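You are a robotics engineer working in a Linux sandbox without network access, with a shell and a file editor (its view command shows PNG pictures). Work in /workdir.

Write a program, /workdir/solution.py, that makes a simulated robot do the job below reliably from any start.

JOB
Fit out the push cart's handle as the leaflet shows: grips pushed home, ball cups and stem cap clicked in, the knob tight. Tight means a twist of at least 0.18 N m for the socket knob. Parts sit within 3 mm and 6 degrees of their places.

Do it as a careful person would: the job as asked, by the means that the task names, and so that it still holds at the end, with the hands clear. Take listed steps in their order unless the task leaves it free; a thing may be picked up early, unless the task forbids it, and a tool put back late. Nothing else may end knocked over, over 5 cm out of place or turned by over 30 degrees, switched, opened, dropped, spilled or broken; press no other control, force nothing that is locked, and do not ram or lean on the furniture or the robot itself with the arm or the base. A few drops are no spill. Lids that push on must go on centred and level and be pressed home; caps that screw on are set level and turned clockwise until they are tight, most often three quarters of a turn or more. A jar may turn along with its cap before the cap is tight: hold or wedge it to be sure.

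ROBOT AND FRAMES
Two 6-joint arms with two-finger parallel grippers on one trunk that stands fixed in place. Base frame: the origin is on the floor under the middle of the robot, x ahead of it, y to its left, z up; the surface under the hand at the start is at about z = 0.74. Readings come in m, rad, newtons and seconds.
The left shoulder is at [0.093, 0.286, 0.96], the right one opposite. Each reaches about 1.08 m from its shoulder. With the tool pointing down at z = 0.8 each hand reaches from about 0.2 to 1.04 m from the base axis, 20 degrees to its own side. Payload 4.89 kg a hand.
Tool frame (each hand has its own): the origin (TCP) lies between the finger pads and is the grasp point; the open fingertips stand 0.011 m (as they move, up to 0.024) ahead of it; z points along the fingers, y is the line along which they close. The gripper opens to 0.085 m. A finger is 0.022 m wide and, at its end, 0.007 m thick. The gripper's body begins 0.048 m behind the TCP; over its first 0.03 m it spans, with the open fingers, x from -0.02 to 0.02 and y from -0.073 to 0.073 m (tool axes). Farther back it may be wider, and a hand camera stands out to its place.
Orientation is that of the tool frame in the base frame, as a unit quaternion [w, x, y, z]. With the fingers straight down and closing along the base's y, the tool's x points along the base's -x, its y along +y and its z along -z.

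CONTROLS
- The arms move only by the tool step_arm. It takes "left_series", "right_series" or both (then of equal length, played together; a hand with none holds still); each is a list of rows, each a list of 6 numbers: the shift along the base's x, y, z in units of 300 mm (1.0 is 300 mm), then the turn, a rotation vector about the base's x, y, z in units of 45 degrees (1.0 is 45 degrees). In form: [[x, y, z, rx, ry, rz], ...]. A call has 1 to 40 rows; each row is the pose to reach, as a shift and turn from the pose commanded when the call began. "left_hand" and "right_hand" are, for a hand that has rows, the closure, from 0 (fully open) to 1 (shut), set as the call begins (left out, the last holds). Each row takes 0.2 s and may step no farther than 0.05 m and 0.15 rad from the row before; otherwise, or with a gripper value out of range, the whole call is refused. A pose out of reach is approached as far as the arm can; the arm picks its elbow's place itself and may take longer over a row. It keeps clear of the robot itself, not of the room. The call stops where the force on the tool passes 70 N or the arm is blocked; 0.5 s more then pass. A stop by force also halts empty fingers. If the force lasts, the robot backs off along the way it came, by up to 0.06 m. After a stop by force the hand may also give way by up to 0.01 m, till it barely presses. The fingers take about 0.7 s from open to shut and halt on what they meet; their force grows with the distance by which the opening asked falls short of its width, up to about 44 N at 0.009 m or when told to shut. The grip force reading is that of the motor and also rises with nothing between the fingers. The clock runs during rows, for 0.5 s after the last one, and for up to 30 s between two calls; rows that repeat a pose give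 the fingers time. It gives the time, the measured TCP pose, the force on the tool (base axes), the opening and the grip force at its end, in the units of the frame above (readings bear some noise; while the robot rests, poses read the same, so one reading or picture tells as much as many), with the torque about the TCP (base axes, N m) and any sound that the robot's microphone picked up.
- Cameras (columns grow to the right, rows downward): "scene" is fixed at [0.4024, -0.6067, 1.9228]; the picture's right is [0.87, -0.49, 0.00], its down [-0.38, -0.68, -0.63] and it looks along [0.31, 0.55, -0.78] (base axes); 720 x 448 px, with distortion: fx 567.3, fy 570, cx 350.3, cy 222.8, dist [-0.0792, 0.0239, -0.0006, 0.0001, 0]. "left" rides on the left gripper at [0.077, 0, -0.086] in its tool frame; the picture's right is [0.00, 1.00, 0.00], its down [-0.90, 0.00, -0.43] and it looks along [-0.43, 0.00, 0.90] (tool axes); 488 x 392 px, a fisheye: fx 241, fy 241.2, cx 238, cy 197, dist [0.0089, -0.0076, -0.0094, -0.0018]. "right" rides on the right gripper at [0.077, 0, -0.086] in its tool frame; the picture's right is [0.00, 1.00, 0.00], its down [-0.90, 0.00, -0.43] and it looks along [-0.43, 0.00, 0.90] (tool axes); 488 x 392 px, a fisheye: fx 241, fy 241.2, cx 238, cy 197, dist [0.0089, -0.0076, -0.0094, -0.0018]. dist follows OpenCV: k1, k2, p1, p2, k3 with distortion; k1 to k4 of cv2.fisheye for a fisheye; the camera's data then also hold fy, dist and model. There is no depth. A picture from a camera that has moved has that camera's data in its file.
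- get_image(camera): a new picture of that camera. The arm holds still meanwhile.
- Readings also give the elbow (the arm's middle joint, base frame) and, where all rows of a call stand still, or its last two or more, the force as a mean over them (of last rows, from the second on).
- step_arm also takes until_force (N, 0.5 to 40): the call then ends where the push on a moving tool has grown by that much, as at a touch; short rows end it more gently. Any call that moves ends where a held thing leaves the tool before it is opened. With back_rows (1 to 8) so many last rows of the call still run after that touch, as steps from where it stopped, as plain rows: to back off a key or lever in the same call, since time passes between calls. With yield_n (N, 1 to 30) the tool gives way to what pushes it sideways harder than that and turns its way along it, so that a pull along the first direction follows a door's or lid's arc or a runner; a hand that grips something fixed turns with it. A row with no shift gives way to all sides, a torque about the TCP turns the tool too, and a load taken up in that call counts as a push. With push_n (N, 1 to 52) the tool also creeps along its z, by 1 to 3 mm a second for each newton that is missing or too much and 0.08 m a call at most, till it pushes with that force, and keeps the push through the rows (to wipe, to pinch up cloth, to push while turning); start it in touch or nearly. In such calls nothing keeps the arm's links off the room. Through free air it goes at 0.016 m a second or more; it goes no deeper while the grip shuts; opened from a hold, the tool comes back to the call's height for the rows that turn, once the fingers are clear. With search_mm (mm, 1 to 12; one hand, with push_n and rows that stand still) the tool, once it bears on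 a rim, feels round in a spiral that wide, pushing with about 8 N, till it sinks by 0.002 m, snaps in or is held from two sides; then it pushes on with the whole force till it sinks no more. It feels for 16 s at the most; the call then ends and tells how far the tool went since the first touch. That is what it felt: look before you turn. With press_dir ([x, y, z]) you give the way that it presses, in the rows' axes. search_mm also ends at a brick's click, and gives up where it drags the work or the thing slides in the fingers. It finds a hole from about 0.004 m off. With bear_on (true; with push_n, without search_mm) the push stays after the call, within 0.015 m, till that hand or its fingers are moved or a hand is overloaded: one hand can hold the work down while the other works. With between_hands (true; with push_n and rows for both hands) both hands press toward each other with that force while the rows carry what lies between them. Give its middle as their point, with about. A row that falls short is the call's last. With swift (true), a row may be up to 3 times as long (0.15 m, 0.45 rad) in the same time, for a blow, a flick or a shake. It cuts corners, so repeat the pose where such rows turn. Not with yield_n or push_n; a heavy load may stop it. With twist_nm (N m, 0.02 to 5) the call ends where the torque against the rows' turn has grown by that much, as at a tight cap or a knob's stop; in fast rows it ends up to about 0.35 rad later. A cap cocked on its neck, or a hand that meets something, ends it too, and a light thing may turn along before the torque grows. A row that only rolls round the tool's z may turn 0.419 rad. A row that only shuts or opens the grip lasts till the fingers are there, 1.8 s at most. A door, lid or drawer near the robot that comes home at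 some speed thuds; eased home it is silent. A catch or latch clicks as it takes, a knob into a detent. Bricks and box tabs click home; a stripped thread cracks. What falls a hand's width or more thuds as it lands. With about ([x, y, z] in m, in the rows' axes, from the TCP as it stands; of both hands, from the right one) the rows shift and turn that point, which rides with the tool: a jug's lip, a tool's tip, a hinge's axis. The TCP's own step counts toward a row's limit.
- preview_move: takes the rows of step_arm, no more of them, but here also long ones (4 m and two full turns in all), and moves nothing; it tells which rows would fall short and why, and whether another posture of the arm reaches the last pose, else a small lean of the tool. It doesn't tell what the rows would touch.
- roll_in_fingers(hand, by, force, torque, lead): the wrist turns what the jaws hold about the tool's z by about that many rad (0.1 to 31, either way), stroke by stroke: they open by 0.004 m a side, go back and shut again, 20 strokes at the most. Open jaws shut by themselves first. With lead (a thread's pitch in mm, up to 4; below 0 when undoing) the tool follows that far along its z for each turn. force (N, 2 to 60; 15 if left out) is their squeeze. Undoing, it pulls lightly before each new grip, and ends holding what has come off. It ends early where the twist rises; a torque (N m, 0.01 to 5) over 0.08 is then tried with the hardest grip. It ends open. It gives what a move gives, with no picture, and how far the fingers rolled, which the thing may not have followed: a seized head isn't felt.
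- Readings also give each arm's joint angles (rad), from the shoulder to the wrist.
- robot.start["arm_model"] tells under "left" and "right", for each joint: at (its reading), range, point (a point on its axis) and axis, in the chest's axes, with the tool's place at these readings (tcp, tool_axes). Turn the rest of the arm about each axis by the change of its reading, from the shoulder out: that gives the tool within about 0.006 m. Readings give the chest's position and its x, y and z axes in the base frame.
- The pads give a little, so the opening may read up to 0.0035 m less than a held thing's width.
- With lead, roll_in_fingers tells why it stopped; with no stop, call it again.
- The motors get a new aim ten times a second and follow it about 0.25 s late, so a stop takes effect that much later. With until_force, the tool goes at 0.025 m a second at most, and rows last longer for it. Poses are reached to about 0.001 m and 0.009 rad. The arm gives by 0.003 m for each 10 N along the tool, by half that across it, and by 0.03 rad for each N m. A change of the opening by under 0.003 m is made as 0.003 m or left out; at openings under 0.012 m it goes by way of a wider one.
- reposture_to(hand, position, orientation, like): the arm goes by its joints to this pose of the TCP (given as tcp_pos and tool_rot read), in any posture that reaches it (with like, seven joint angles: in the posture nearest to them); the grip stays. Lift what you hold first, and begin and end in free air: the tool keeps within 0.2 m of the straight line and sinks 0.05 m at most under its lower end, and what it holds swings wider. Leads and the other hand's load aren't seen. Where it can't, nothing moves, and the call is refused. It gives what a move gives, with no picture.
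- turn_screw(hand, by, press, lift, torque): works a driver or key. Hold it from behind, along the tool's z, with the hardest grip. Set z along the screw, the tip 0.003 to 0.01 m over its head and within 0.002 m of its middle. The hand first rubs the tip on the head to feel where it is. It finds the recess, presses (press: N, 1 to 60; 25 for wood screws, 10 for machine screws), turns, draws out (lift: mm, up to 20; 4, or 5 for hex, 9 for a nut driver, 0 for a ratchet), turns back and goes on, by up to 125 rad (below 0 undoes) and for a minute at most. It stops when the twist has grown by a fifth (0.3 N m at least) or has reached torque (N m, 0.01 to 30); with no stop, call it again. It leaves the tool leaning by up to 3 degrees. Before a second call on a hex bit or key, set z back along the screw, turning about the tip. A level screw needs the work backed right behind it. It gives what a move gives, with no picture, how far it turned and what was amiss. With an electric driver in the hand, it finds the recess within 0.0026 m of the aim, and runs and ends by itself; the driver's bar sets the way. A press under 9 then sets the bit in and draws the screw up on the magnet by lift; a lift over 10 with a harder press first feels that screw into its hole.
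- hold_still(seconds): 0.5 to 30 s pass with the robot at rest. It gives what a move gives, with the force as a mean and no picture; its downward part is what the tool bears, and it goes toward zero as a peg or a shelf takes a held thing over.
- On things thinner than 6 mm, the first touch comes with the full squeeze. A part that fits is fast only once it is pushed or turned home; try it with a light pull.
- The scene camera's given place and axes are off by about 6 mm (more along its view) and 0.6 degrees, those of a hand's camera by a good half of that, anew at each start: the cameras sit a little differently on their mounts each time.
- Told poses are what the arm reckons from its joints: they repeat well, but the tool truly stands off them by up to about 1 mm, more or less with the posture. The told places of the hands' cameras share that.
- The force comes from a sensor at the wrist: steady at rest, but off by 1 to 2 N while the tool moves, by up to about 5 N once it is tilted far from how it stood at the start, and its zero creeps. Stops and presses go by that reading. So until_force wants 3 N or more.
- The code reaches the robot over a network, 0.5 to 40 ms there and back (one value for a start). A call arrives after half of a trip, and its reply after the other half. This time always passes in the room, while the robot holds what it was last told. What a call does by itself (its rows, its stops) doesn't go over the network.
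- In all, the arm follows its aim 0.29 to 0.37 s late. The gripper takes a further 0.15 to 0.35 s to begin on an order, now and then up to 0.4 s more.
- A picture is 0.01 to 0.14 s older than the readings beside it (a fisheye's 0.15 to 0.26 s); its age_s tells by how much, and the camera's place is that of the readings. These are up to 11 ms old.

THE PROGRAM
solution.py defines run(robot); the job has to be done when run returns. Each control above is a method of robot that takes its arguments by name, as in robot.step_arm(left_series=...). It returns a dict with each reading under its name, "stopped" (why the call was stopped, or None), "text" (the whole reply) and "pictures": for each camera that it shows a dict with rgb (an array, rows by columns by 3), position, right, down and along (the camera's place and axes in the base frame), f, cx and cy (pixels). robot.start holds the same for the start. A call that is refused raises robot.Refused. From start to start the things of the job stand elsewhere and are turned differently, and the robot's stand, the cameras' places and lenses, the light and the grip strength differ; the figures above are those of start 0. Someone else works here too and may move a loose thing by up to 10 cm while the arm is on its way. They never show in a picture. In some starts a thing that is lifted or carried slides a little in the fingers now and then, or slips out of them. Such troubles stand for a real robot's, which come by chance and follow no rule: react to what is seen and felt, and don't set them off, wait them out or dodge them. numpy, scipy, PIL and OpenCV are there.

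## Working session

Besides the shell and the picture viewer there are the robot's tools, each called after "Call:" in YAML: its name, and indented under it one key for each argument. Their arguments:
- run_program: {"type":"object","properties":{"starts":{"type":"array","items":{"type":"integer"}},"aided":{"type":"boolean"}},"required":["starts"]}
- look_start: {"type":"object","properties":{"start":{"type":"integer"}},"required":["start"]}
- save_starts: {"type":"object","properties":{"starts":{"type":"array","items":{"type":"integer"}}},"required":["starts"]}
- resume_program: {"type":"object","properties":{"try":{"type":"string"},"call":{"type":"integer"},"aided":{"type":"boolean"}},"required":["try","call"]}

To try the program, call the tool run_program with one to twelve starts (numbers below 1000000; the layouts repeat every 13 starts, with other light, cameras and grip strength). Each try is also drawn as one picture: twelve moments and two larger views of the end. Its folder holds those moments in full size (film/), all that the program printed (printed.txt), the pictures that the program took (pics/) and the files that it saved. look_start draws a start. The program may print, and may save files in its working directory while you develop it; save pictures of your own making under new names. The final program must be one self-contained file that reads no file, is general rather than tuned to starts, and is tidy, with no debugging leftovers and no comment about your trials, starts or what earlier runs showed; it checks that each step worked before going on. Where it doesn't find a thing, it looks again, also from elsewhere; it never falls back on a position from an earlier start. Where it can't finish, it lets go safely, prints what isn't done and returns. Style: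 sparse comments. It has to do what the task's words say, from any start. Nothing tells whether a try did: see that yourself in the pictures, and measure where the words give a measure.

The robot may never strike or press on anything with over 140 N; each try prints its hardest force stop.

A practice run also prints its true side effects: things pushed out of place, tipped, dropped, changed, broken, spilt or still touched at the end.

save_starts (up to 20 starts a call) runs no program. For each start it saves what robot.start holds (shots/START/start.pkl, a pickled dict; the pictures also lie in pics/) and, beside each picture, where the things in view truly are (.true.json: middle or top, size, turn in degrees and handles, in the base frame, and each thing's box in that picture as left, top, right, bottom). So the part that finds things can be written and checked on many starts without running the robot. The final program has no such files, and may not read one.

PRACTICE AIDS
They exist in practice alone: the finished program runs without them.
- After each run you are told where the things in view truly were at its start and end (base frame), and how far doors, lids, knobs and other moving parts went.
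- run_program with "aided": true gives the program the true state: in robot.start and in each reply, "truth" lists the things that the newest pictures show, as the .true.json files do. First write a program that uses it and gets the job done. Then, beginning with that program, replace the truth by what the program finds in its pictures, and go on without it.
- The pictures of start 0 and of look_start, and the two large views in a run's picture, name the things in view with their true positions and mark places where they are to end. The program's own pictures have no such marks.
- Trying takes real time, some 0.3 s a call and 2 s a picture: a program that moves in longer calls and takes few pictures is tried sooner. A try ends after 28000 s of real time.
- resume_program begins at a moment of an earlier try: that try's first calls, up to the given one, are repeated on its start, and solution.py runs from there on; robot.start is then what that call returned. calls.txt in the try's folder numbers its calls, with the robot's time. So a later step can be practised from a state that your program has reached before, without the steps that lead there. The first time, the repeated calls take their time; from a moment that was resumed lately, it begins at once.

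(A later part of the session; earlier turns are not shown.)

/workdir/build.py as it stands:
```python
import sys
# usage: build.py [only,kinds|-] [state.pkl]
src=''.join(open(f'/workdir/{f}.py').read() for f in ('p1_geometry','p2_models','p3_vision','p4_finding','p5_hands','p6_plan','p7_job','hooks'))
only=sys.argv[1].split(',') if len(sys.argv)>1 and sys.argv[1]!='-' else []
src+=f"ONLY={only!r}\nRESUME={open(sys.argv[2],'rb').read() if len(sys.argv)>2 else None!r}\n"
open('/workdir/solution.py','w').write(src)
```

```bash
cd /workdir && ls && wc -l p*.py hooks.py build.py
```

```text
base.py
build.py
cal.pkl
cal_cam.pkl
cal_tool.pkl
dev.py
fit0.py
geo.py
hooks.py
p1_geometry.py
p2_models.py
p3_vision.py
p4_finding.py
p5_hands.py
p6_plan.py
p7_job.py
pics
runs
shots
solution.py
start0
t1.py
t10.py
t11.py
t12.py
t13.py
t14.py
t15.py
t16.py
t17.py
t18.py
t2.py
t3.py
t4.py
t5.py
t6.py
t7.py
t8.py
t9.py
v
  177 p1_geometry.py
  127 p2_models.py
  277 p3_vision.py
  119 p4_finding.py
  137 p5_hands.py
  114 p6_plan.py
  236 p7_job.py
   52 hooks.py
    6 build.py
 1245 total
```

```bash
cd /workdir && cat p1_geometry.py p2_models.py
```

```text
"""Fits out the push cart's handle console, step by step as its leaflet shows."""
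import itertools
from dataclasses import dataclass
from functools import cached_property, lru_cache

import cv2
import numpy as np
from scipy.ndimage import gaussian_filter1d, map_coordinates, maximum_filter
from scipy.optimize import least_squares
from scipy.spatial import ConvexHull
from scipy.spatial.transform import Rotation

MM = 0.001
DEG = np.pi / 180
UP = np.array([0.0, 0.0, 1.0])
inv = np.linalg.inv
norm = np.linalg.norm


# ---------------------------------------------------------------- geometry

def turn(vector):
    return Rotation.from_rotvec(vector).as_matrix()


def frame(at=(0, 0, 0), axes=None, yaw=0.0):
    pose = np.eye(4)
    pose[:3, :3] = turn(yaw * UP) if axes is None else axes
    pose[:3, 3] = at
    return pose


def carry(pose, points):
    return np.asarray(points) @ pose[:3, :3].T + pose[:3, 3]


def shifted(pose, shift):
    return frame(pose[:3, 3] + shift, pose[:3, :3])


def nudged(pose, step):
    """The pose shifted by step[:3] and turned about its own origin by step[3:]."""
    return frame(pose[:3, 3] + step[:3], turn(step[3:]) @ pose[:3, :3])


def between(start, end):
    """The step that nudges start into end."""
    return np.r_[end[:3, 3] - start[:3, 3], Rotation.from_matrix(end[:3, :3] @ start[:3, :3].T).as_rotvec()]


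def swing(source, target):
    """The least turn, as a vector, that takes one direction into another."""
    axis = np.cross(source, target)
    return unit(axis) * np.arctan2(norm(axis), source @ target)


def yaw_of(pose):
    return np.arctan2(pose[1, 0], pose[0, 0])


def wrap(angle, period=2 * np.pi):
    return (angle + period / 2) % period - period / 2


def unit(vector):
    return vector / (norm(vector, axis=-1, keepdims=True) + 1e-12)


def heading(angle):
    return np.array([np.cos(angle), np.sin(angle), 0.0])


def circle(radius, z, x=0, y=0, count=40):
    angle = np.arange(count) * 2 * np.pi / count
    return np.c_[x + radius * np.cos(angle), y + radius * np.sin(angle), np.full(count, z)]


def oblong(x0, x1, y0, y1, z, corner=0):
    if not corner:
        return np.array([[x1, y1, z], [x0, y1, z], [x0, y0, z], [x1, y0, z]], float)
    centres = oblong(x0 + corner, x1 - corner, y0 + corner, y1 - corner, z)
    return np.array([centre + corner * heading((k + j / 4) * np.pi / 2)
                     for k, centre in enumerate(centres) for j in range(5)])


def lathe(*profile, x=0, y=0):
    return np.vstack([circle(radius, z, x, y) for radius, z in profile])


def rod(radius, z0, z1, bevel=0.0, x=0, y=0):
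    if not bevel:
        return lathe((radius, z0), (radius, z1), x=x, y=y)
    return lathe((radius - bevel, z0), (radius, z0 + bevel), (radius, z1 - bevel),
                 (radius - bevel, z1), x=x, y=y)


def slab(x0, x1, y0, y1, z0, z1, corner=0, bevel=0.0):
    layers = [(bevel, z0), (0, z0 + bevel), (0, z1 - bevel), (bevel, z1)] if bevel else [(0, z0), (0, z1)]
    return np.vstack([oblong(x0 + d, x1 - d, y0 + d, y1 - d, z, max(corner - d, 0.1) if corner else 0)
                      for d, z in layers])


def sphere(radius, count=900):
    z = (np.arange(count) + 0.5) / count * 2 - 1
    angle = np.arange(count) * np.pi * (3 - np.sqrt(5))
    return radius * np.c_[np.sqrt(1 - z * z) * np.cos(angle), np.sqrt(1 - z * z) * np.sin(angle), z]


class Shape:
    """Convex pieces and flat closed rims (anticlockwise, seen from outside), given in mm."""

    def __init__(self, pieces, rims=(), colour=None):
        loops = [np.asarray(points, float) * MM for points in list(pieces) + list(rims)]
        ends = np.cumsum([len(points) for points in loops])
        spans = [np.arange(end - len(points), end) for end, points in zip(ends, loops)]
        self.points = np.vstack(loops)
        self.pieces, self.rims = spans[:len(pieces)], spans[len(pieces):]
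        self.colour = colour
        self.planes = [self._faces(points) for points in loops[:len(pieces)]]
        self.boxes = [(points.min(0), points.max(0)) for points in loops[:len(pieces)]]
        self.middle = (self.points.min(0) + self.points.max(0)) / 2
        self.radius = norm(self.points - self.middle, axis=1).max()

    @staticmethod
    def _faces(points):
        normals = ConvexHull(points).equations[:, :3]
        normals = normals[np.unique(np.round(normals * 3), axis=0, return_index=True)[1]]
        normals = np.vstack([normals, np.eye(3), -np.eye(3)])
        return np.c_[normals, -(points @ normals.T).max(0)]

    def distances(self, pose, points, limit=0.03):
        """About how far each point is from the shape, at most limit; below 0 inside."""
        local = (points - pose[:3, 3]) @ pose[:3, :3]
        found = np.full(len(points), limit)
        close = np.flatnonzero(norm(local - self.middle, axis=1) < self.radius + limit)
        for planes, (low, high) in zip(self.planes, self.boxes):
            near = close[((local[close] > low - limit) & (local[close] < high + limit)).all(1)]
            found[near] = np.minimum(found[near], (local[near] @ planes[:, :3].T + planes[:, 3]).max(1))
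        return found

    @lru_cache(maxsize=64)
    def skin(self, spacing):
        """Points spread over the surface."""
        found = []
        for piece in self.pieces:
            for a, b, c in self.points[piece][ConvexHull(self.points[piece]).simplices]:
                count = int(max(norm(a - b), norm(b - c), norm(c - a)) / spacing * 1.5) + 1
                u, v = np.tril_indices(count + 1)
                found.append(a + np.outer(u, b - a) / count + np.outer(v, c - b) / count)
        found = np.vstack(found)
        outermost = found[np.argsort(-norm(found - self.middle, axis=1))]
        return outermost[np.unique(np.round(outermost / spacing), axis=0, return_index=True)[1]]

    @cached_property
    def core(self):
        """Points well inside the first piece, which bears the shape's colour."""
        points = self.points[self.pieces[0]]
        picks = np.random.default_rng(0).integers(len(points), size=(2, 120))
        mix = np.linspace(0, 1, 120)[:, None]
        return 0.8 * (mix * points[picks[0]] + (1 - mix) * points[picks[1]]) + 0.2 * points.mean(0)

    def pierced(self, pose, eye, points, reach=1.0, skip=None):
        """Which sight lines from the eye, up to reach times as far as the points, pass through the shape."""
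        start = (eye - pose[:3, 3]) @ pose[:3, :3]
        rays = (points - eye) @ pose[:3, :3]
        hit = np.zeros(len(points), bool)
        if not (norm(np.cross(unit(rays), self.middle - start), axis=1) < self.radius).any():
            return hit
        for index, planes in enumerate(self.planes):
            height = planes[:, :3] @ start + planes[:, 3]
            slope = rays @ planes[:, :3].T + 1e-12
            cut = -height / slope
            enter = np.where(slope < 0, cut, 0).max(1)
            leave = np.where(slope > 0, cut, np.inf).min(1)
            hit |= (enter < np.minimum(leave, reach)) & (True if skip is None else skip != index)
        return hit


# ---------------------------------------------------------------- the gripper

def finger_joints(opening):
    """In mm, in the tool's y and z: the pad's face and tip, and the joints of one finger's links."""
    face = opening / MM / 2
    knuckle = np.array([face + 7.5, -77.5 + np.sqrt(57.5 ** 2 - (face - 5.7) ** 2)])
    swing = np.arcsin(37 / 57.5) - np.arcsin((face - 5.7) / 57.5)
    crank = np.array([30.6, -83.5]) + 31.8 * np.array([np.cos(swing - 0.13), np.sin(swing - 0.13)])
    return face, knuckle[1] + 44.5, knuckle, knuckle + [18, -6.5], crank


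def finger_shape(opening):
    face, tip, knuckle, heel, crank = finger_joints(opening)

    def link(half_width, *joints):
        return np.array([[x, y + 6.5 * np.cos(a), z + 6.5 * np.sin(a)] for x in (-half_width, half_width)
                         for y, z in joints for a in np.arange(8) * np.pi / 4])

    side = [slab(-11, 11, face, face + 7.5, tip - 37.5, tip),
            slab(-7.5, 7.5, face + 7, face + 14, tip - 42, tip - 10),
            link(13.5, knuckle, heel), link(19.5, (13.2, -77.5), knuckle), link(13.5, heel, crank),
            link(13.5, crank, (30.6, -83.5))]
    return Shape(side + [points * [1, -1, 1] for points in side] + [slab(-37, 37, -37, 37, -150, -65, 25)])


@lru_cache(maxsize=None)
def hand_points(opening_mm):
    """The surface of the gripper, its camera and the wrist."""
    fingers = finger_shape(opening_mm * MM)
    fine, coarse = fingers.skin(3.5 * MM), fingers.skin(7 * MM)
    bulk = Shape([slab(30, 100, -24, 24, -135, -72), rod(45, -300, -140)]).skin(12 * MM)
    return np.vstack([fine[fine[:, 2] > -20 * MM], coarse[coarse[:, 2] <= -20 * MM], bulk])


# ---------------------------------------------------------------- the console
# Its frame: the middle cup hole on its top face; x away from the bar, y along the bar.

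BENCH = 0.74
DECK = BENCH + 50 * MM
BAR_X, BAR_Z, BAR_END, COLLAR = -56, 3.6, 158.2, 56


def along_bar(points):
    return points[:, [0, 2, 1]] + [BAR_X, 0, BAR_Z]


CONSOLE = Shape(
    [slab(-26, 86, -110, 110, -26, 0, 11.5), slab(20.2, 72, -206.2, -90, -26, 0, 11.5),
     slab(28.2, 63.8, 100, 130.3, -26, 0, 3), slab(-74, -26, -23, 23, -14.4, 20.2, 3, 1.5),
     along_bar(rod(11, -BAR_END, BAR_END, 1.5)), along_bar(rod(15.7, COLLAR - 4, COLLAR)),
     along_bar(rod(15.7, -COLLAR, 4 - COLLAR))],
    [circle(12.7, 0, 0, y) for y in (-60, 0, 60)] + [circle(2.75, 0, 60, y) for y in (-12, -40, -68)]
    + [circle(6.7, 0, -4, -96), circle(4, 0, 60, -96), oblong(35.6, 78.2, 9.7, 100.4, 0),
       oblong(35.5, 56.6, 115.7, 126.8, 0)], "grey")


# ---------------------------------------------------------------- the parts

def star(radius, z):
    angle = np.arange(60) * np.pi / 30
    spoke = radius + 1.7 * np.sin(5 * angle)
    return np.c_[spoke * np.cos(angle), spoke * np.sin(angle), np.full(60, z)]


GRIP = Shape([rod(17, -50, 50, 2)[:, [2, 0, 1]]],
             [circle(11.5, 50)[:, [2, 0, 1]], circle(11.5, -50)[::-1, [2, 0, 1]]], "dark")
CAP = Shape([rod(14, 0, 13.8, 1.3)], [], "red")
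CUP = Shape([rod(20.1, 10, 22.2, 0.9), rod(12, 0, 11, 0.8)], [circle(15, 22.2)], "green")
BALL = Shape([sphere(21.4)], [], "white")
LID = Shape([slab(-49, 49, -25, 25, 6, 10, 3), slab(-45, 45, -21, 21, 0, 7), slab(-21, 21, -5, 5, 9, 24, 1)],
            [oblong(-20.6, 20.6, -4, 4, 24)], "blue")
TEE = Shape([lathe((0.8, 0), (2.1, 6), (2.1, 45)), lathe((2.1, 44), (5.4, 53), (5.4, 54))], [], "orange")
PENCIL = Shape([rod(3.2, 0, 74), lathe((3.2, 73.5), (0.5, 88))], [], "yellow")
BRUSH = Shape([rod(5.8, 0, 52), rod(5.8, 51, 69), rod(8.7, 68, 77), rod(8.1, 76, 96)], [], "blue")
HOLDER = Shape([rod(38, 0, 55.8, 0.6), slab(36, 53, -9.8, 9.8, 48, 55.8), slab(43, 53, -9.8, 9.8, 26, 50)],
               [circle(35.3, 55.8)], "dark")
SOCKET = Shape([np.vstack([rod(13.8, 0, 11, 0.5), rod(20.8, 0, 11, 0.5, 53.6)]), rod(20.8, 0, 36, 1, 53.6)],
               [circle(15.8, 36, 53.6), circle(4.35, 11), circle(3.2, 11, 22)], "red")
KNOB = Shape([np.vstack([star(15.1, 11), star(15.1, 20), star(12.4, 22.6)]), rod(10.2, 0, 12)], [star(13.8, 22.6)], "dark")
TUBE = Shape([rod(15, 0, 100, 1), rod(18.1, 97.5, 110, 1)], [circle(12.8, 110)], "dark")
BOARD = Shape([slab(-78, 92, -97, 97, -50, -40), slab(-22, 82, -60, 60, -41, -25)])
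STUDS = Shape([rod(4.5, 20, 30, x=-54), rod(4, 0, 21, x=46, y=-130), rod(3, 0, 10, x=46, y=-152)])


def at(x, y, z, yaw=0):
    return frame(np.array([x, y, z]) * MM, yaw=yaw * DEG)


@dataclass(eq=False)
class Kind:
    """A sort of part. Lengths are in mm, angles in degrees; heights count from the part's origin."""
    name: str
    shape: Shape
    seats: list
    entry: float             # its way from the mouth of its seat to home
    width: float             # what the jaws close on
    hold: tuple              # the middle of that
    tip: float               # the lowest that the fingertips may come
    period: float = 0        # the turn after which it looks the same; 0 if it is round
    keyed: bool = False      # whether it has to be turned one way in its seat
    rest: float = 0          # its height over the bench as it is laid out
    press: float = 0         # newtons that click it in
    pitches: tuple = (0, 15, 30)
    across: tuple = (0,)     # the ways that the hand may head
    around: tuple = (0,)     # turns of the whole grasp about the part's axis


STEEP = (0, 15, 25, 35, 45)
PEG_FOOT = 5
SUNK = Shape([rod(30, 0, 19)])
GRIPS = Kind("foam grip", GRIP, [at(BAR_X, side * (COLLAR + 50), BAR_Z, -90 * side) for side in (1, -1)],
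             BAR_END - COLLAR, 33, (-28, 0, 0), -12, 180, True, rest=16.5, pitches=(0, 15, -15), across=(0, 180))
CAPS = Kind("stem cap", CAP, [at(-54, 0, 20.2)], 9.6, 28, (0, 0, 9), 2.5, press=32)
CUPS = Kind("ball cup", CUP, [at(0, y, -10) for y in (-60, 0, 60)], 10, 40, (0, 0, 18), 12, press=32)
BALLS = Kind("golf ball", BALL, [at(0, y, 27.5) for y in (-60, 0, 60)], 6, 42.7, (0, 0, 0), -11, rest=30, pitches=STEEP)
LIDS = Kind("lid", LID, [at(57, 55, -6, 90)], 6, 10, (0, 0, 19), 12, 180, True, across=(0, 180))
TEES = Kind("golf tee", TEE, [at(60, y, -20) for y in (-12, -40, -68)], 20, 11, (0, 0, 53), 38, rest=PEG_FOOT, pitches=STEEP)
PENCILS = Kind("pencil", PENCIL, [at(60, -96, -20)], 20, 7, (0, 0, 64), 48, rest=PEG_FOOT, pitches=STEEP)
BRUSHES = Kind("brush", BRUSH, [at(-4, -96, -20)], 20, 18, (0, 0, 72), 58, rest=PEG_FOOT, pitches=STEEP)
HOLDERS = Kind("drink holder", HOLDER, [at(46, 169.2, -48, -90)], 22, 3, (0, -36.6, 46), 34, 360, True,
               pitches=(0, 15), across=(0, 180), around=(0, 180, 40, 140, -45, -135, -90))
SOCKETS = Kind("umbrella socket", SOCKET, [at(46, -130, 0, -90)], 21, 42, (53.6, 0, 26), 14, 360, True,
               pitches=(0, 15), across=tuple(range(0, 360, 30)))
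KNOBS = Kind("knob", KNOB, [at(46, -130, 11)], 10, 31, (0, 1.4, 17), 9, 72, pitches=(0, 15, 30), across=(0, 180))
TUBES = Kind("umbrella tube", TUBE, [at(46, -183.6, 11)], 25, 36, (0, 0, 103), 88)
STEPS = [GRIPS, CAPS, CUPS, BALLS, LIDS, TEES, PENCILS, BRUSHES, HOLDERS, SOCKETS, KNOBS, TUBES]
```

```bash
cd /workdir && cat p3_vision.py p4_finding.py
```

```text
# ---------------------------------------------------------------- vision

_TILT = np.arcsin(0.4301)
MOUNT = frame([0.0767, 0, -0.0862], np.array([[0, -np.cos(_TILT), -np.sin(_TILT)], [1, 0, 0],
                                              [0, -np.sin(_TILT), np.cos(_TILT)]]))
WOOD_TINT = np.array([0.17, -0.28])


def ramp(value, low, high):
    return np.clip((value - low) / (high - low), 0, 1)


def contour(world, piece, eye):
    """Those of a convex piece's points that form its outline as seen from the eye."""
    rays = world[piece] - eye
    ahead = unit(rays.mean(0))
    side = unit(np.cross(ahead, [0.6, 0.7, 0.1]))
    flat = rays @ np.c_[side, np.cross(ahead, side)] / np.maximum(rays @ ahead, 1e-3)[:, None]
    return piece[cv2.convexHull(flat.astype(np.float32), returnPoints=False)[:, 0]]


class Eye:
    """What is learnt about a hand's camera: how it sits on its mount, and its colour cast."""

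    def __init__(self):
        self.seat = np.zeros(6)
        self.cast = None


class View:
    def __init__(self, picture, eye, opening):
        self.eye, self.opening = eye, opening
        self.rgb = np.asarray(picture["rgb"], np.float32)
        self.focal = np.array([picture["f"], picture.get("fy", picture["f"])])
        self.centre = np.array([picture["cx"], picture["cy"]])
        self.lens = np.asarray(picture["dist"], float)
        axes = np.array([picture["right"], picture["down"], picture["along"]], float).T
        self.told = frame(picture["position"], Rotation.from_matrix(axes).as_matrix())
        self.tool = self.told @ inv(MOUNT)
        level = np.log(cv2.GaussianBlur(self.rgb, (0, 0), 0.7) + 6)
        self.light = level[..., 1]
        self.tint = level[..., [0, 2]] - level[..., 1:2]
        self.fingers = finger_shape(opening)
        self._maps, self._open = {}, None

    def camera(self, seat=None):
        return self.told @ nudged(np.eye(4), self.eye.seat if seat is None else seat)

    def project(self, points, camera=None):
        camera = self.camera() if camera is None else camera
        local = (np.asarray(points) - camera[:3, 3]) @ camera[:3, :3]
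        off = np.hypot(local[..., 0], local[..., 1]) + 1e-12
        angle = np.arctan2(off, local[..., 2])
        square = np.minimum(angle, 1.25) ** 2
        k = self.lens
        bent = angle * (1 + square * (k[0] + square * (k[1] + square * (k[2] + square * k[3]))))
        return local[..., :2] * (bent / off)[..., None] * self.focal + self.centre

    def sample(self, image, pixels, order=1):
        return map_coordinates(image, [pixels[..., 1], pixels[..., 0]], order=order, mode="nearest")

    def framed(self, pixels, margin=5):
        height, width = self.light.shape
        return ((pixels > margin) & (pixels < np.array([width, height]) - 1 - margin)).all(-1) \
            & (norm((pixels - self.centre) / self.focal, axis=-1) < 1.02)

    def cover(self, things, margin):
        """True where the picture shows one of the things, each a shape with its pose."""
        mask = np.zeros(self.light.shape, np.uint8)
        eye = self.camera()[:3, 3]
        for shape, pose in things:
            world = carry(pose, shape.points)
            for piece in shape.pieces:
                loop = world[contour(world, piece, eye)]
                edges = loop[:, None] + np.arange(6)[:, None] / 6 * (np.roll(loop, -1, 0) - loop)[:, None]
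                cv2.fillPoly(mask, [(self.project(edges.reshape(-1, 3)) * 16).round().astype(np.int32)], 1, shift=4)
        return cv2.dilate(mask, np.ones((2 * margin + 1, 2 * margin + 1))) > 0

    def open_sight(self):
        """1 where the picture shows the room, 0 where it shows the gripper or nothing."""
        if self._open is None:
            grid = np.dstack(np.meshgrid(np.arange(self.light.shape[1]), np.arange(self.light.shape[0])))
            self._open = (self.framed(grid, 1) & ~self.cover([(self.fingers, self.tool)], 3)).astype(np.float32)
        return self._open

    def visible(self, points, blockers):
        pixels = self.project(points)
        seen = self.framed(pixels) & (self.sample(self.open_sight(), pixels, 0) > 0)
        for shape, pose in blockers:
            seen &= ~shape.pierced(pose, self.camera()[:3, 3], points)
        return seen

    def filling(self, shape, pose, blockers=()):
        """The share of a thing that should be in sight, and how much of that has its colour."""
        points = carry(pose, shape.core)
        seen = self.visible(points, blockers)
        like = self.sample(self.likeness(shape.colour), self.project(points))
        return seen.mean(), like[seen].sum() / max(seen.sum(), 1)

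    def learn_cast(self):
        seen = (self.open_sight() > 0) & (self.light > np.percentile(self.light, 50))
        tint = self.tint[seen]
        tint = tint[(tint[:, 0] - tint[:, 1] > 0.28) & (tint[:, 0] > 0)]
        self.eye.cast = np.median(tint, 0) - WOOD_TINT

    def likeness(self, colour):
        """How much each pixel has a part's colour, from 0 to 1."""
        if colour not in self._maps:
            red, blue = np.moveaxis(self.tint - self.eye.cast, -1, 0)
            neutral = ramp(red - blue, 0.33, 0.15) * ramp(red - blue, -0.4, -0.25) * ramp(abs(red + blue), 0.5, 0.3)
            wood = ramp(abs(red - blue - 0.45), 0.22, 0.15) * ramp(abs(red + blue + 0.11), 0.25, 0.15) \
                * ramp(self.light, 2.8, 3.3)
            brighter = self.light - np.median(self.light[wood > 0.5]) if (wood > 0.5).any() else 0
            if colour == "wood":
                found = wood
            elif colour == "grey":
                found = neutral
            elif colour == "dark":
                found = np.maximum(neutral * ramp(brighter, 0.6, 0.35),
                                   ramp(brighter, -0.9, -1.5) * ramp(np.hypot(red, blue), 0.6, 0.4))
            elif colour == "white":
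                found = ramp(red - blue, 0.40, 0.25) * ramp(abs(red + blue), 0.5, 0.3) * ramp(brighter, -0.1, 0.3)
            elif colour == "red":
                found = ramp(red, 0.22, 0.45) * ramp(red + 1.3 * blue, -0.05, 0.15)
            elif colour == "green":
                found = ramp(-red, 0.0, 0.22) * ramp(-blue, 0.03, 0.2)
            elif colour == "blue":
                found = ramp(blue - red, 0.1, 0.38)
            elif colour == "orange":
                found = ramp(red - blue, 0.8, 1.1) * ramp(red + 0.35 * blue, 0.0, 0.12) * ramp(red + 1.1 * blue, 0.0, -0.15)
            else:
                found = ramp(-blue, 0.45, 0.8) * ramp(red + 0.3 * blue, 0.2, 0.08) * ramp(red, -0.1, 0.05)
            self._maps[colour] = found.astype(np.float32)
        return self._maps[colour]

    def bench_map(self, image, z, cell, low, high):
        """The image as seen from straight above, laid on the level plane z; rows run along x."""
        x, y = np.meshgrid(np.arange(low[0], high[0], cell), np.arange(low[1], high[1], cell), indexing="ij")
        pixels = self.project(np.dstack([x, y, np.full_like(x, z)])).astype(np.float32)
        return cv2.remap(image, pixels[..., 0], pixels[..., 1], cv2.INTER_LINEAR)


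class Outline:
    """Points on the edges that a posed shape should show in a view, and the edge strength across each."""

    STEP = 0.25

    def __init__(self, view, shape, pose, blockers=(), spacing=2.5):
        self.view, self.shape = view, shape
        eye = view.camera()[:3, 3]
        world = carry(pose, shape.points)
        loops = [(contour(world, piece, eye), k) for k, piece in enumerate(shape.pieces)]
        for rim in shape.rims:
            spokes = world[rim] - world[rim].mean(0)
            facing = unit(np.cross(spokes, np.roll(spokes, -1, 0)).sum(0))
            if facing @ unit(eye - world[rim].mean(0)) > 0.15:
                loops.append((rim, -1))
        pixels = view.project(world)
        columns = [self._walk(loop, pixels, spacing, owner) for loop, owner in loops]
        first, second, share, sense, owner = np.hstack([np.zeros((5, 0))] + columns)
        self.first, self.second, self.share = first.astype(int), second.astype(int), share[:, None]
        self.total = len(share)
        points = self.points(world)
        self.pixels = view.project(points)
        along = unit(view.project(points + 1e-3 * (world[self.second] - world[self.first])) - self.pixels)
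        self.normals = sense[:, None] * np.c_[along[:, 1], -along[:, 0]]
        self.outer = owner >= 0
        short = 1 - 2 * MM / norm(points - eye, axis=1)
        keep = ~shape.pierced(pose, eye, points, np.where(self.outer, np.inf, short), owner)
        self.total = keep.sum()
        keep &= view.framed(self.pixels)
        for other, place in list(blockers) + [(view.fingers, view.tool)]:
            keep &= ~other.pierced(place, eye, points, short)
        for name in ("first", "second", "share", "pixels", "normals", "outer"):
            setattr(self, name, getattr(self, name)[keep])

    @staticmethod
    def _walk(loop, pixels, spacing, owner):
        after = np.roll(loop, -1)
        a, b = pixels[loop], pixels[after]
        marks = np.r_[0, np.cumsum(norm(b - a, axis=1) + 1e-9)]
        count = int(np.clip(marks[-1] / spacing, 8, 200))
        place = np.interp((np.arange(count) + 0.5) / count * marks[-1], marks, np.arange(len(marks)))
        edge = place.astype(int)
        sense = np.sign((a[:, 0] * b[:, 1] - a[:, 1] * b[:, 0]).sum())
        return np.array([loop[edge], after[edge], place - edge, np.full(count, sense), np.full(count, owner)])

    def points(self, world):
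        return world[self.first] * (1 - self.share) + world[self.second] * self.share

    def offsets(self, world, camera=None):
        return ((self.view.project(self.points(world), camera) - self.pixels) * self.normals).sum(1)

    def scan(self, reach):
        self.span = np.arange(-reach - 3, reach + 3.01, self.STEP)
        line = self.pixels[:, None] + self.span[None, :, None] * self.normals[:, None]
        side = 0.7 * self.normals[:, None, ::-1] * [1, -1]
        profile = np.dstack([sum(self.view.sample(self.view.rgb[..., c], line + k * side) for k in (-1, 0, 1)) / 3
                             for c in range(3)])
        self.slope = norm(gaussian_filter1d(profile, 2.6, axis=1, order=1), axis=2) / self.STEP
        contrast = self.slope / (gaussian_filter1d(profile.mean(2), 6, axis=1) + 25)
        self.strength = contrast / (contrast + 0.12)
        self.merit = self.strength - 0.7 * gaussian_filter1d(self.strength, 8, axis=1)
        if self.shape.colour:
            like = self.view.sample(self.view.likeness(self.shape.colour), line)
            fall = -gaussian_filter1d(like, 5, axis=1, order=1) / self.STEP
            self.merit = self.merit + self.outer[:, None] * np.clip(fall, -0.1, 0.3)
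        return self

    def merit_at(self, offsets):
        column = np.clip(np.round((offsets - self.span[0]) / self.STEP).astype(int), 0, len(self.span) - 1)
        return self.merit[np.arange(len(self.pixels)), column].sum(-1)

    def snap(self, around, window):
        """The nearest clear edge to each point: its offset, and a weight that is 0 where there is none."""
        slope, rows = self.slope, np.arange(len(self.pixels))
        peak = np.zeros(slope.shape, bool)
        peak[:, 1:-1] = (slope[:, 1:-1] >= slope[:, :-2]) & (slope[:, 1:-1] > slope[:, 2:])
        away = (self.span - around[:, None]) / window
        worth = peak * self.strength * np.exp(-away ** 2) * (abs(away) < 1) * (self.strength > 0.2)
        best = np.clip(worth.argmax(1), 1, slope.shape[1] - 2)
        left, top, right = slope[rows, best - 1], slope[rows, best], slope[rows, best + 1]
        fine = np.clip((left - right) / (2 * (left - 2 * top + right) - 1e-9), -1, 1)
        return self.span[best] + fine * self.STEP, (worth[rows, best] > 0) * self.strength[rows, best]


def fit_pose(views, shape, pose, freedom, sweep=(), blockers=(), held=False):
    """Fits a pose to the views' edges. freedom lists steps (shift, turn) of one standard deviation each;
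    sweep gives, for the first few, how many of them to search to either side. A held thing's pose and
    steps are in the tool's frame. Returns the pose and the share of the visible outline that was found."""
    freedom = np.array(freedom, float)
    amount = np.zeros(len(freedom))

    def placed(view, x):
        moved = nudged(pose, x @ freedom)
        return view.tool @ moved if held else moved

    def offsets(lines, x):
        return [line.offsets(carry(placed(line.view, x), shape.points)) for line in lines]

    support = 0.0
    for width, window in ((np.array(sweep, float), 2.0), (np.array(sweep, float) / 5, 1.5), (np.zeros(0), 1.2)):
        lines = [Outline(view, shape, placed(view, amount), blockers) for view in views]
        lines = [line for line in lines if len(line.pixels) > 5]
        if sum(len(line.pixels) for line in lines) < 0.2 * sum(line.total for line in lines) or not lines:
            return pose, 0.0
        rates = [np.array(column).T * 10 for column in
                 zip(*[offsets(lines, amount + 0.1 * step) for step in np.eye(len(freedom))])]
        extent = np.array([max(np.percentile(abs(rate[:, k]), 90) for rate in rates) for k in range(len(width))]) * width
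        for line in lines:
            line.scan(min(np.ceil(norm(extent)), 40) + 2)
        jump = np.zeros(len(freedom))
        if len(width):
            most = int(12000 ** (1 / len(width)) / 2)
            grid = np.array(list(itertools.product(*[np.linspace(-w, w, 2 * int(np.clip(e / 0.7, 1, most)) + 1)
                                                     for w, e in zip(width, extent)])))
            merit = sum(line.merit_at(grid @ rate[:, :len(width)].T) for line, rate in zip(lines, rates))
            jump[:len(width)] = grid[merit.argmax()]
        marks = [line.snap(rate @ jump, window) for line, rate in zip(lines, rates)]
        target, weight = (np.concatenate(column) for column in zip(*marks))
        rate = np.vstack(rates)
        loose = np.r_[1 / np.maximum(np.array(sweep, float), 1), np.ones(len(freedom) - len(sweep))]
        for _ in range(6):
            trust = weight / (1 + ((rate @ jump - target) / 0.6) ** 2)
            jump = np.linalg.solve(rate.T @ (trust[:, None] * rate) + np.diag(loose ** 2),
                                   rate.T @ (trust * target) - loose ** 2 * amount)
        amount = amount + jump
        support = np.mean((weight > 0) & (abs(rate @ jump - target) < 0.8))
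    return nudged(pose, amount @ freedom), support


def steps(pivot=(0, 0, 0), **sizes):
    """Steps for fit_pose by axis name: x, y, z in mm; rx, ry, rz in degrees about a pivot off the origin."""
    names = ["x", "y", "z", "rx", "ry", "rz"]
    rows = [np.eye(6)[names.index(name)] * size * (DEG if name[0] == "r" else MM) for name, size in sizes.items()]
    return [np.r_[row[:3] + np.cross(pivot, row[3:]), row[3:]] for row in rows]

# ---------------------------------------------------------------- finding things

AREA_LOW, AREA_HIGH = np.array([0.5, -0.5]), np.array([1.2, 0.75])


def evidence(views, colour, levels, cell, low, high, known=()):
    """For each level, a plan of the share of the views that show that colour there."""
    free = [view.open_sight() * ~view.cover(known, 2) for view in views]
    layers = [np.dstack([sight, sight * view.likeness(colour)]) for view, sight in zip(views, free)]
    sums = [sum(view.bench_map(layer, z, cell, low, high) for view, layer in zip(views, layers)) for z in levels]
    return [total[..., 1] / np.maximum(total[..., 0], 1) for total in sums]


def spot(views, shape, rest, period, known=(), low=AREA_LOW, high=AREA_HIGH, cell=2 * MM, most=6):
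    """Rough poses of a thing, turned about the vertical from its pose at rest, the likeliest first."""
    heights = carry(rest, shape.points[shape.pieces[0]])[:, 2]
    levels = heights.min() + np.array([0.5, 0.9]) * np.ptp(heights)
    half = int(norm(carry(rest, shape.points)[:, :2], axis=1).max() / cell) + 7
    plans = evidence(views, shape.colour, levels, cell, low - half * cell, high + half * cell, known)
    grid = np.indices((2 * half + 1, 2 * half + 1)).reshape(2, -1).T * cell - half * cell
    cuts = [shape.distances(rest, np.c_[grid, np.full(len(grid), z)]).reshape(2 * half + 1, -1) for z in levels]
    masks = [(ramp(cut, cell / 2, -cell / 2), ramp(abs(cut - 7 * MM), 5 * MM, 3 * MM)) for cut in cuts]
    kernels = [(inside / inside.sum() - around / around.sum()).astype(np.float32) for inside, around in masks]
    yaws = np.arange(0, period, min(3.0 / half, 12 * DEG)) if period else [0.0]
    spins = [cv2.getRotationMatrix2D((half, half), yaw / DEG, 1) for yaw in yaws]
    best, which = np.full(plans[0].shape, -1.0), np.zeros(plans[0].shape)
    for yaw, spin in zip(yaws, spins):
        score = sum(cv2.filter2D(plan, -1, cv2.warpAffine(kernel, spin, kernel.shape), borderType=cv2.BORDER_CONSTANT)
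                    for plan, kernel in zip(plans, kernels)) / 2
        which[score > best], best = yaw, np.maximum(best, score)
    best, which = best[half:-half, half:-half], which[half:-half, half:-half]
    peaks = np.argwhere((best == maximum_filter(best, 11)) & (best > 0.2))
    peaks = sorted(peaks, key=lambda peak: -best[tuple(peak)])[:most]
    return [(frame([*(low + peak * cell), 0], yaw=which[tuple(peak)]) @ rest, best[tuple(peak)]) for peak in peaks]


def refine(views, kind, pose, blockers, sweep=8):
    """Fits a loose part's pose to the nearest views that show it; also returns how well it fits, from 0 to 1."""
    views = sorted((view for view in views if view.filling(kind.shape, pose, blockers)[0] > 0.4),
                   key=lambda view: norm(view.camera()[:3, 3] - pose[:3, 3]))[:3]
    if kind.rest == PEG_FOOT and pose[2, 2] > 0.9:
        blockers = [*blockers, (SUNK, frame([*pose[:2, 3], BENCH]))]
    if not views:
        return pose, 0.0
    turns = {"rz": 1.0} if kind.period else {}
    leans = {"rx": 2.0, "ry": 2.0} if kind is TEES else {}
    freedom = steps(pose[:3, :3] @ kind.shape.middle, x=1, y=1, **turns, z=0.15, **leans)
    reach = (sweep, sweep) + ((30 if kind is KNOBS else sweep),) * len(turns)
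    pose, support = fit_pose(views, kind.shape, pose, freedom, reach, blockers)
    return pose, support * np.median([view.filling(kind.shape, pose, blockers)[1] for view in views])


def find(views, kind, known, low, high, count=1):
    """The poses of up to count parts of a kind that stand between two corners and are none of the known things."""
    rough = spot(views, kind.shape, frame((BENCH + kind.rest * MM) * UP), kind.period * DEG, known, low, high,
                 most=count + 5)
    fitted = [(*refine(views, kind, pose, known), score) for pose, score in rough]
    found = []
    for pose, quality, score in sorted(fitted, key=lambda entry: -entry[1] - entry[2]):
        if quality > 0.3 and quality + score > 0.8 and all(norm(pose[:3, 3] - other[:3, 3]) > 0.02 for other in found):
            found.append(pose)
    return found[:count]


def rack_under(poses, margin, height):
    """The wooden block that a row of parts stands in."""
    first, last = max(itertools.combinations(poses, 2), key=lambda pair: norm(pair[0][:3, 3] - pair[1][:3, 3]))
    x, y = (last - first)[:2, 3] / MM
    return (Shape([slab(-margin, np.hypot(x, y) + margin, -margin, margin, 0, height)]),
            frame([*first[:2, 3], BENCH], yaw=np.arctan2(y, x)))


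def spot_bench_corner(views):
    """Where the bench's near edge and its right end meet."""
    cell = 4 * MM
    wood = evidence(views, "wood", [BENCH], cell, AREA_LOW, AREA_HIGH)[0]
    rows, columns = wood.shape
    shares = (wood[:, columns // 6:-columns // 6].mean(1), wood[rows // 6:rows // 2].mean(0))
    return AREA_LOW + cell * np.array([np.argmax(share > 0.55) for share in shares])


def spot_leaflet(views, known):
    """What to keep out of: the space behind the foot of the leaflet, which leans back."""
    cell, low = 4 * MM, np.array([0.9, AREA_LOW[1]])
    paper = (evidence(views, "white", [BENCH], cell, low, AREA_HIGH, known)[0] > 0.7).astype(np.uint8)
    patches = cv2.findContours(paper, cv2.RETR_EXTERNAL, cv2.CHAIN_APPROX_SIMPLE)[0]
    feet = [(cv2.convexHull(patch)[:, 0, ::-1] * cell + low) / MM for patch in patches if cv2.contourArea(patch) > 150]
    feet = [np.c_[foot, np.zeros(len(foot))] for foot in feet]
    return [(Shape([np.vstack([foot, foot + [150, 0, 300], foot + [300, 0, 0]])]), frame(BENCH * UP)) for foot in feet]


def calibrate(views, guess):
    """Finds the camera's seat and the console's pose together, from one hand's views of the console."""
    eye = views[0].eye
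    spread = np.r_[[3 * MM] * 3, [0.4 * DEG] * 3, 0.05, 0.05, 0.7 * MM, 0.001, 0.001, 0.2]
    freedom = steps(x=1, y=1, rz=0.3, z=3, rx=0.4, ry=0.4)
    alone = [fit_pose([view], CONSOLE, guess, freedom, (18, 18, 12)) for view in views]
    good = [(view, pose) for view, (pose, support) in zip(views, alone) if support > 0.35]
    if len(good) < 3:
        return None, np.inf
    views, poses = zip(*good)
    state = np.r_[eye.seat, np.zeros(6)] / spread
    for window in (1.5, 2.0, 1.2):
        lines = [Outline(view, CONSOLE, pose, spacing=2).scan(2) for view, pose in zip(views, poses)]
        marks = [line.snap(np.zeros(len(line.pixels)), window) for line in lines]

        def misfit(x):
            world = carry(nudged(guess, (x * spread)[6:]), CONSOLE.points)
            return np.concatenate([(line.offsets(world, line.view.camera((x * spread)[:6])) - target)
                                   * np.sqrt(weight) * np.where(line.outer, 0.4, 1.0)
                                   for line, (target, weight) in zip(lines, marks)] + [x])

        state = least_squares(misfit, state, loss="soft_l1", f_scale=0.4, max_nfev=15).x
        eye.seat = (state * spread)[:6]
        poses = [nudged(guess, (state * spread)[6:])] * len(views)
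    errors = misfit(state)[:-12]
    return poses[0], np.median(abs(errors[errors != 0]))
```

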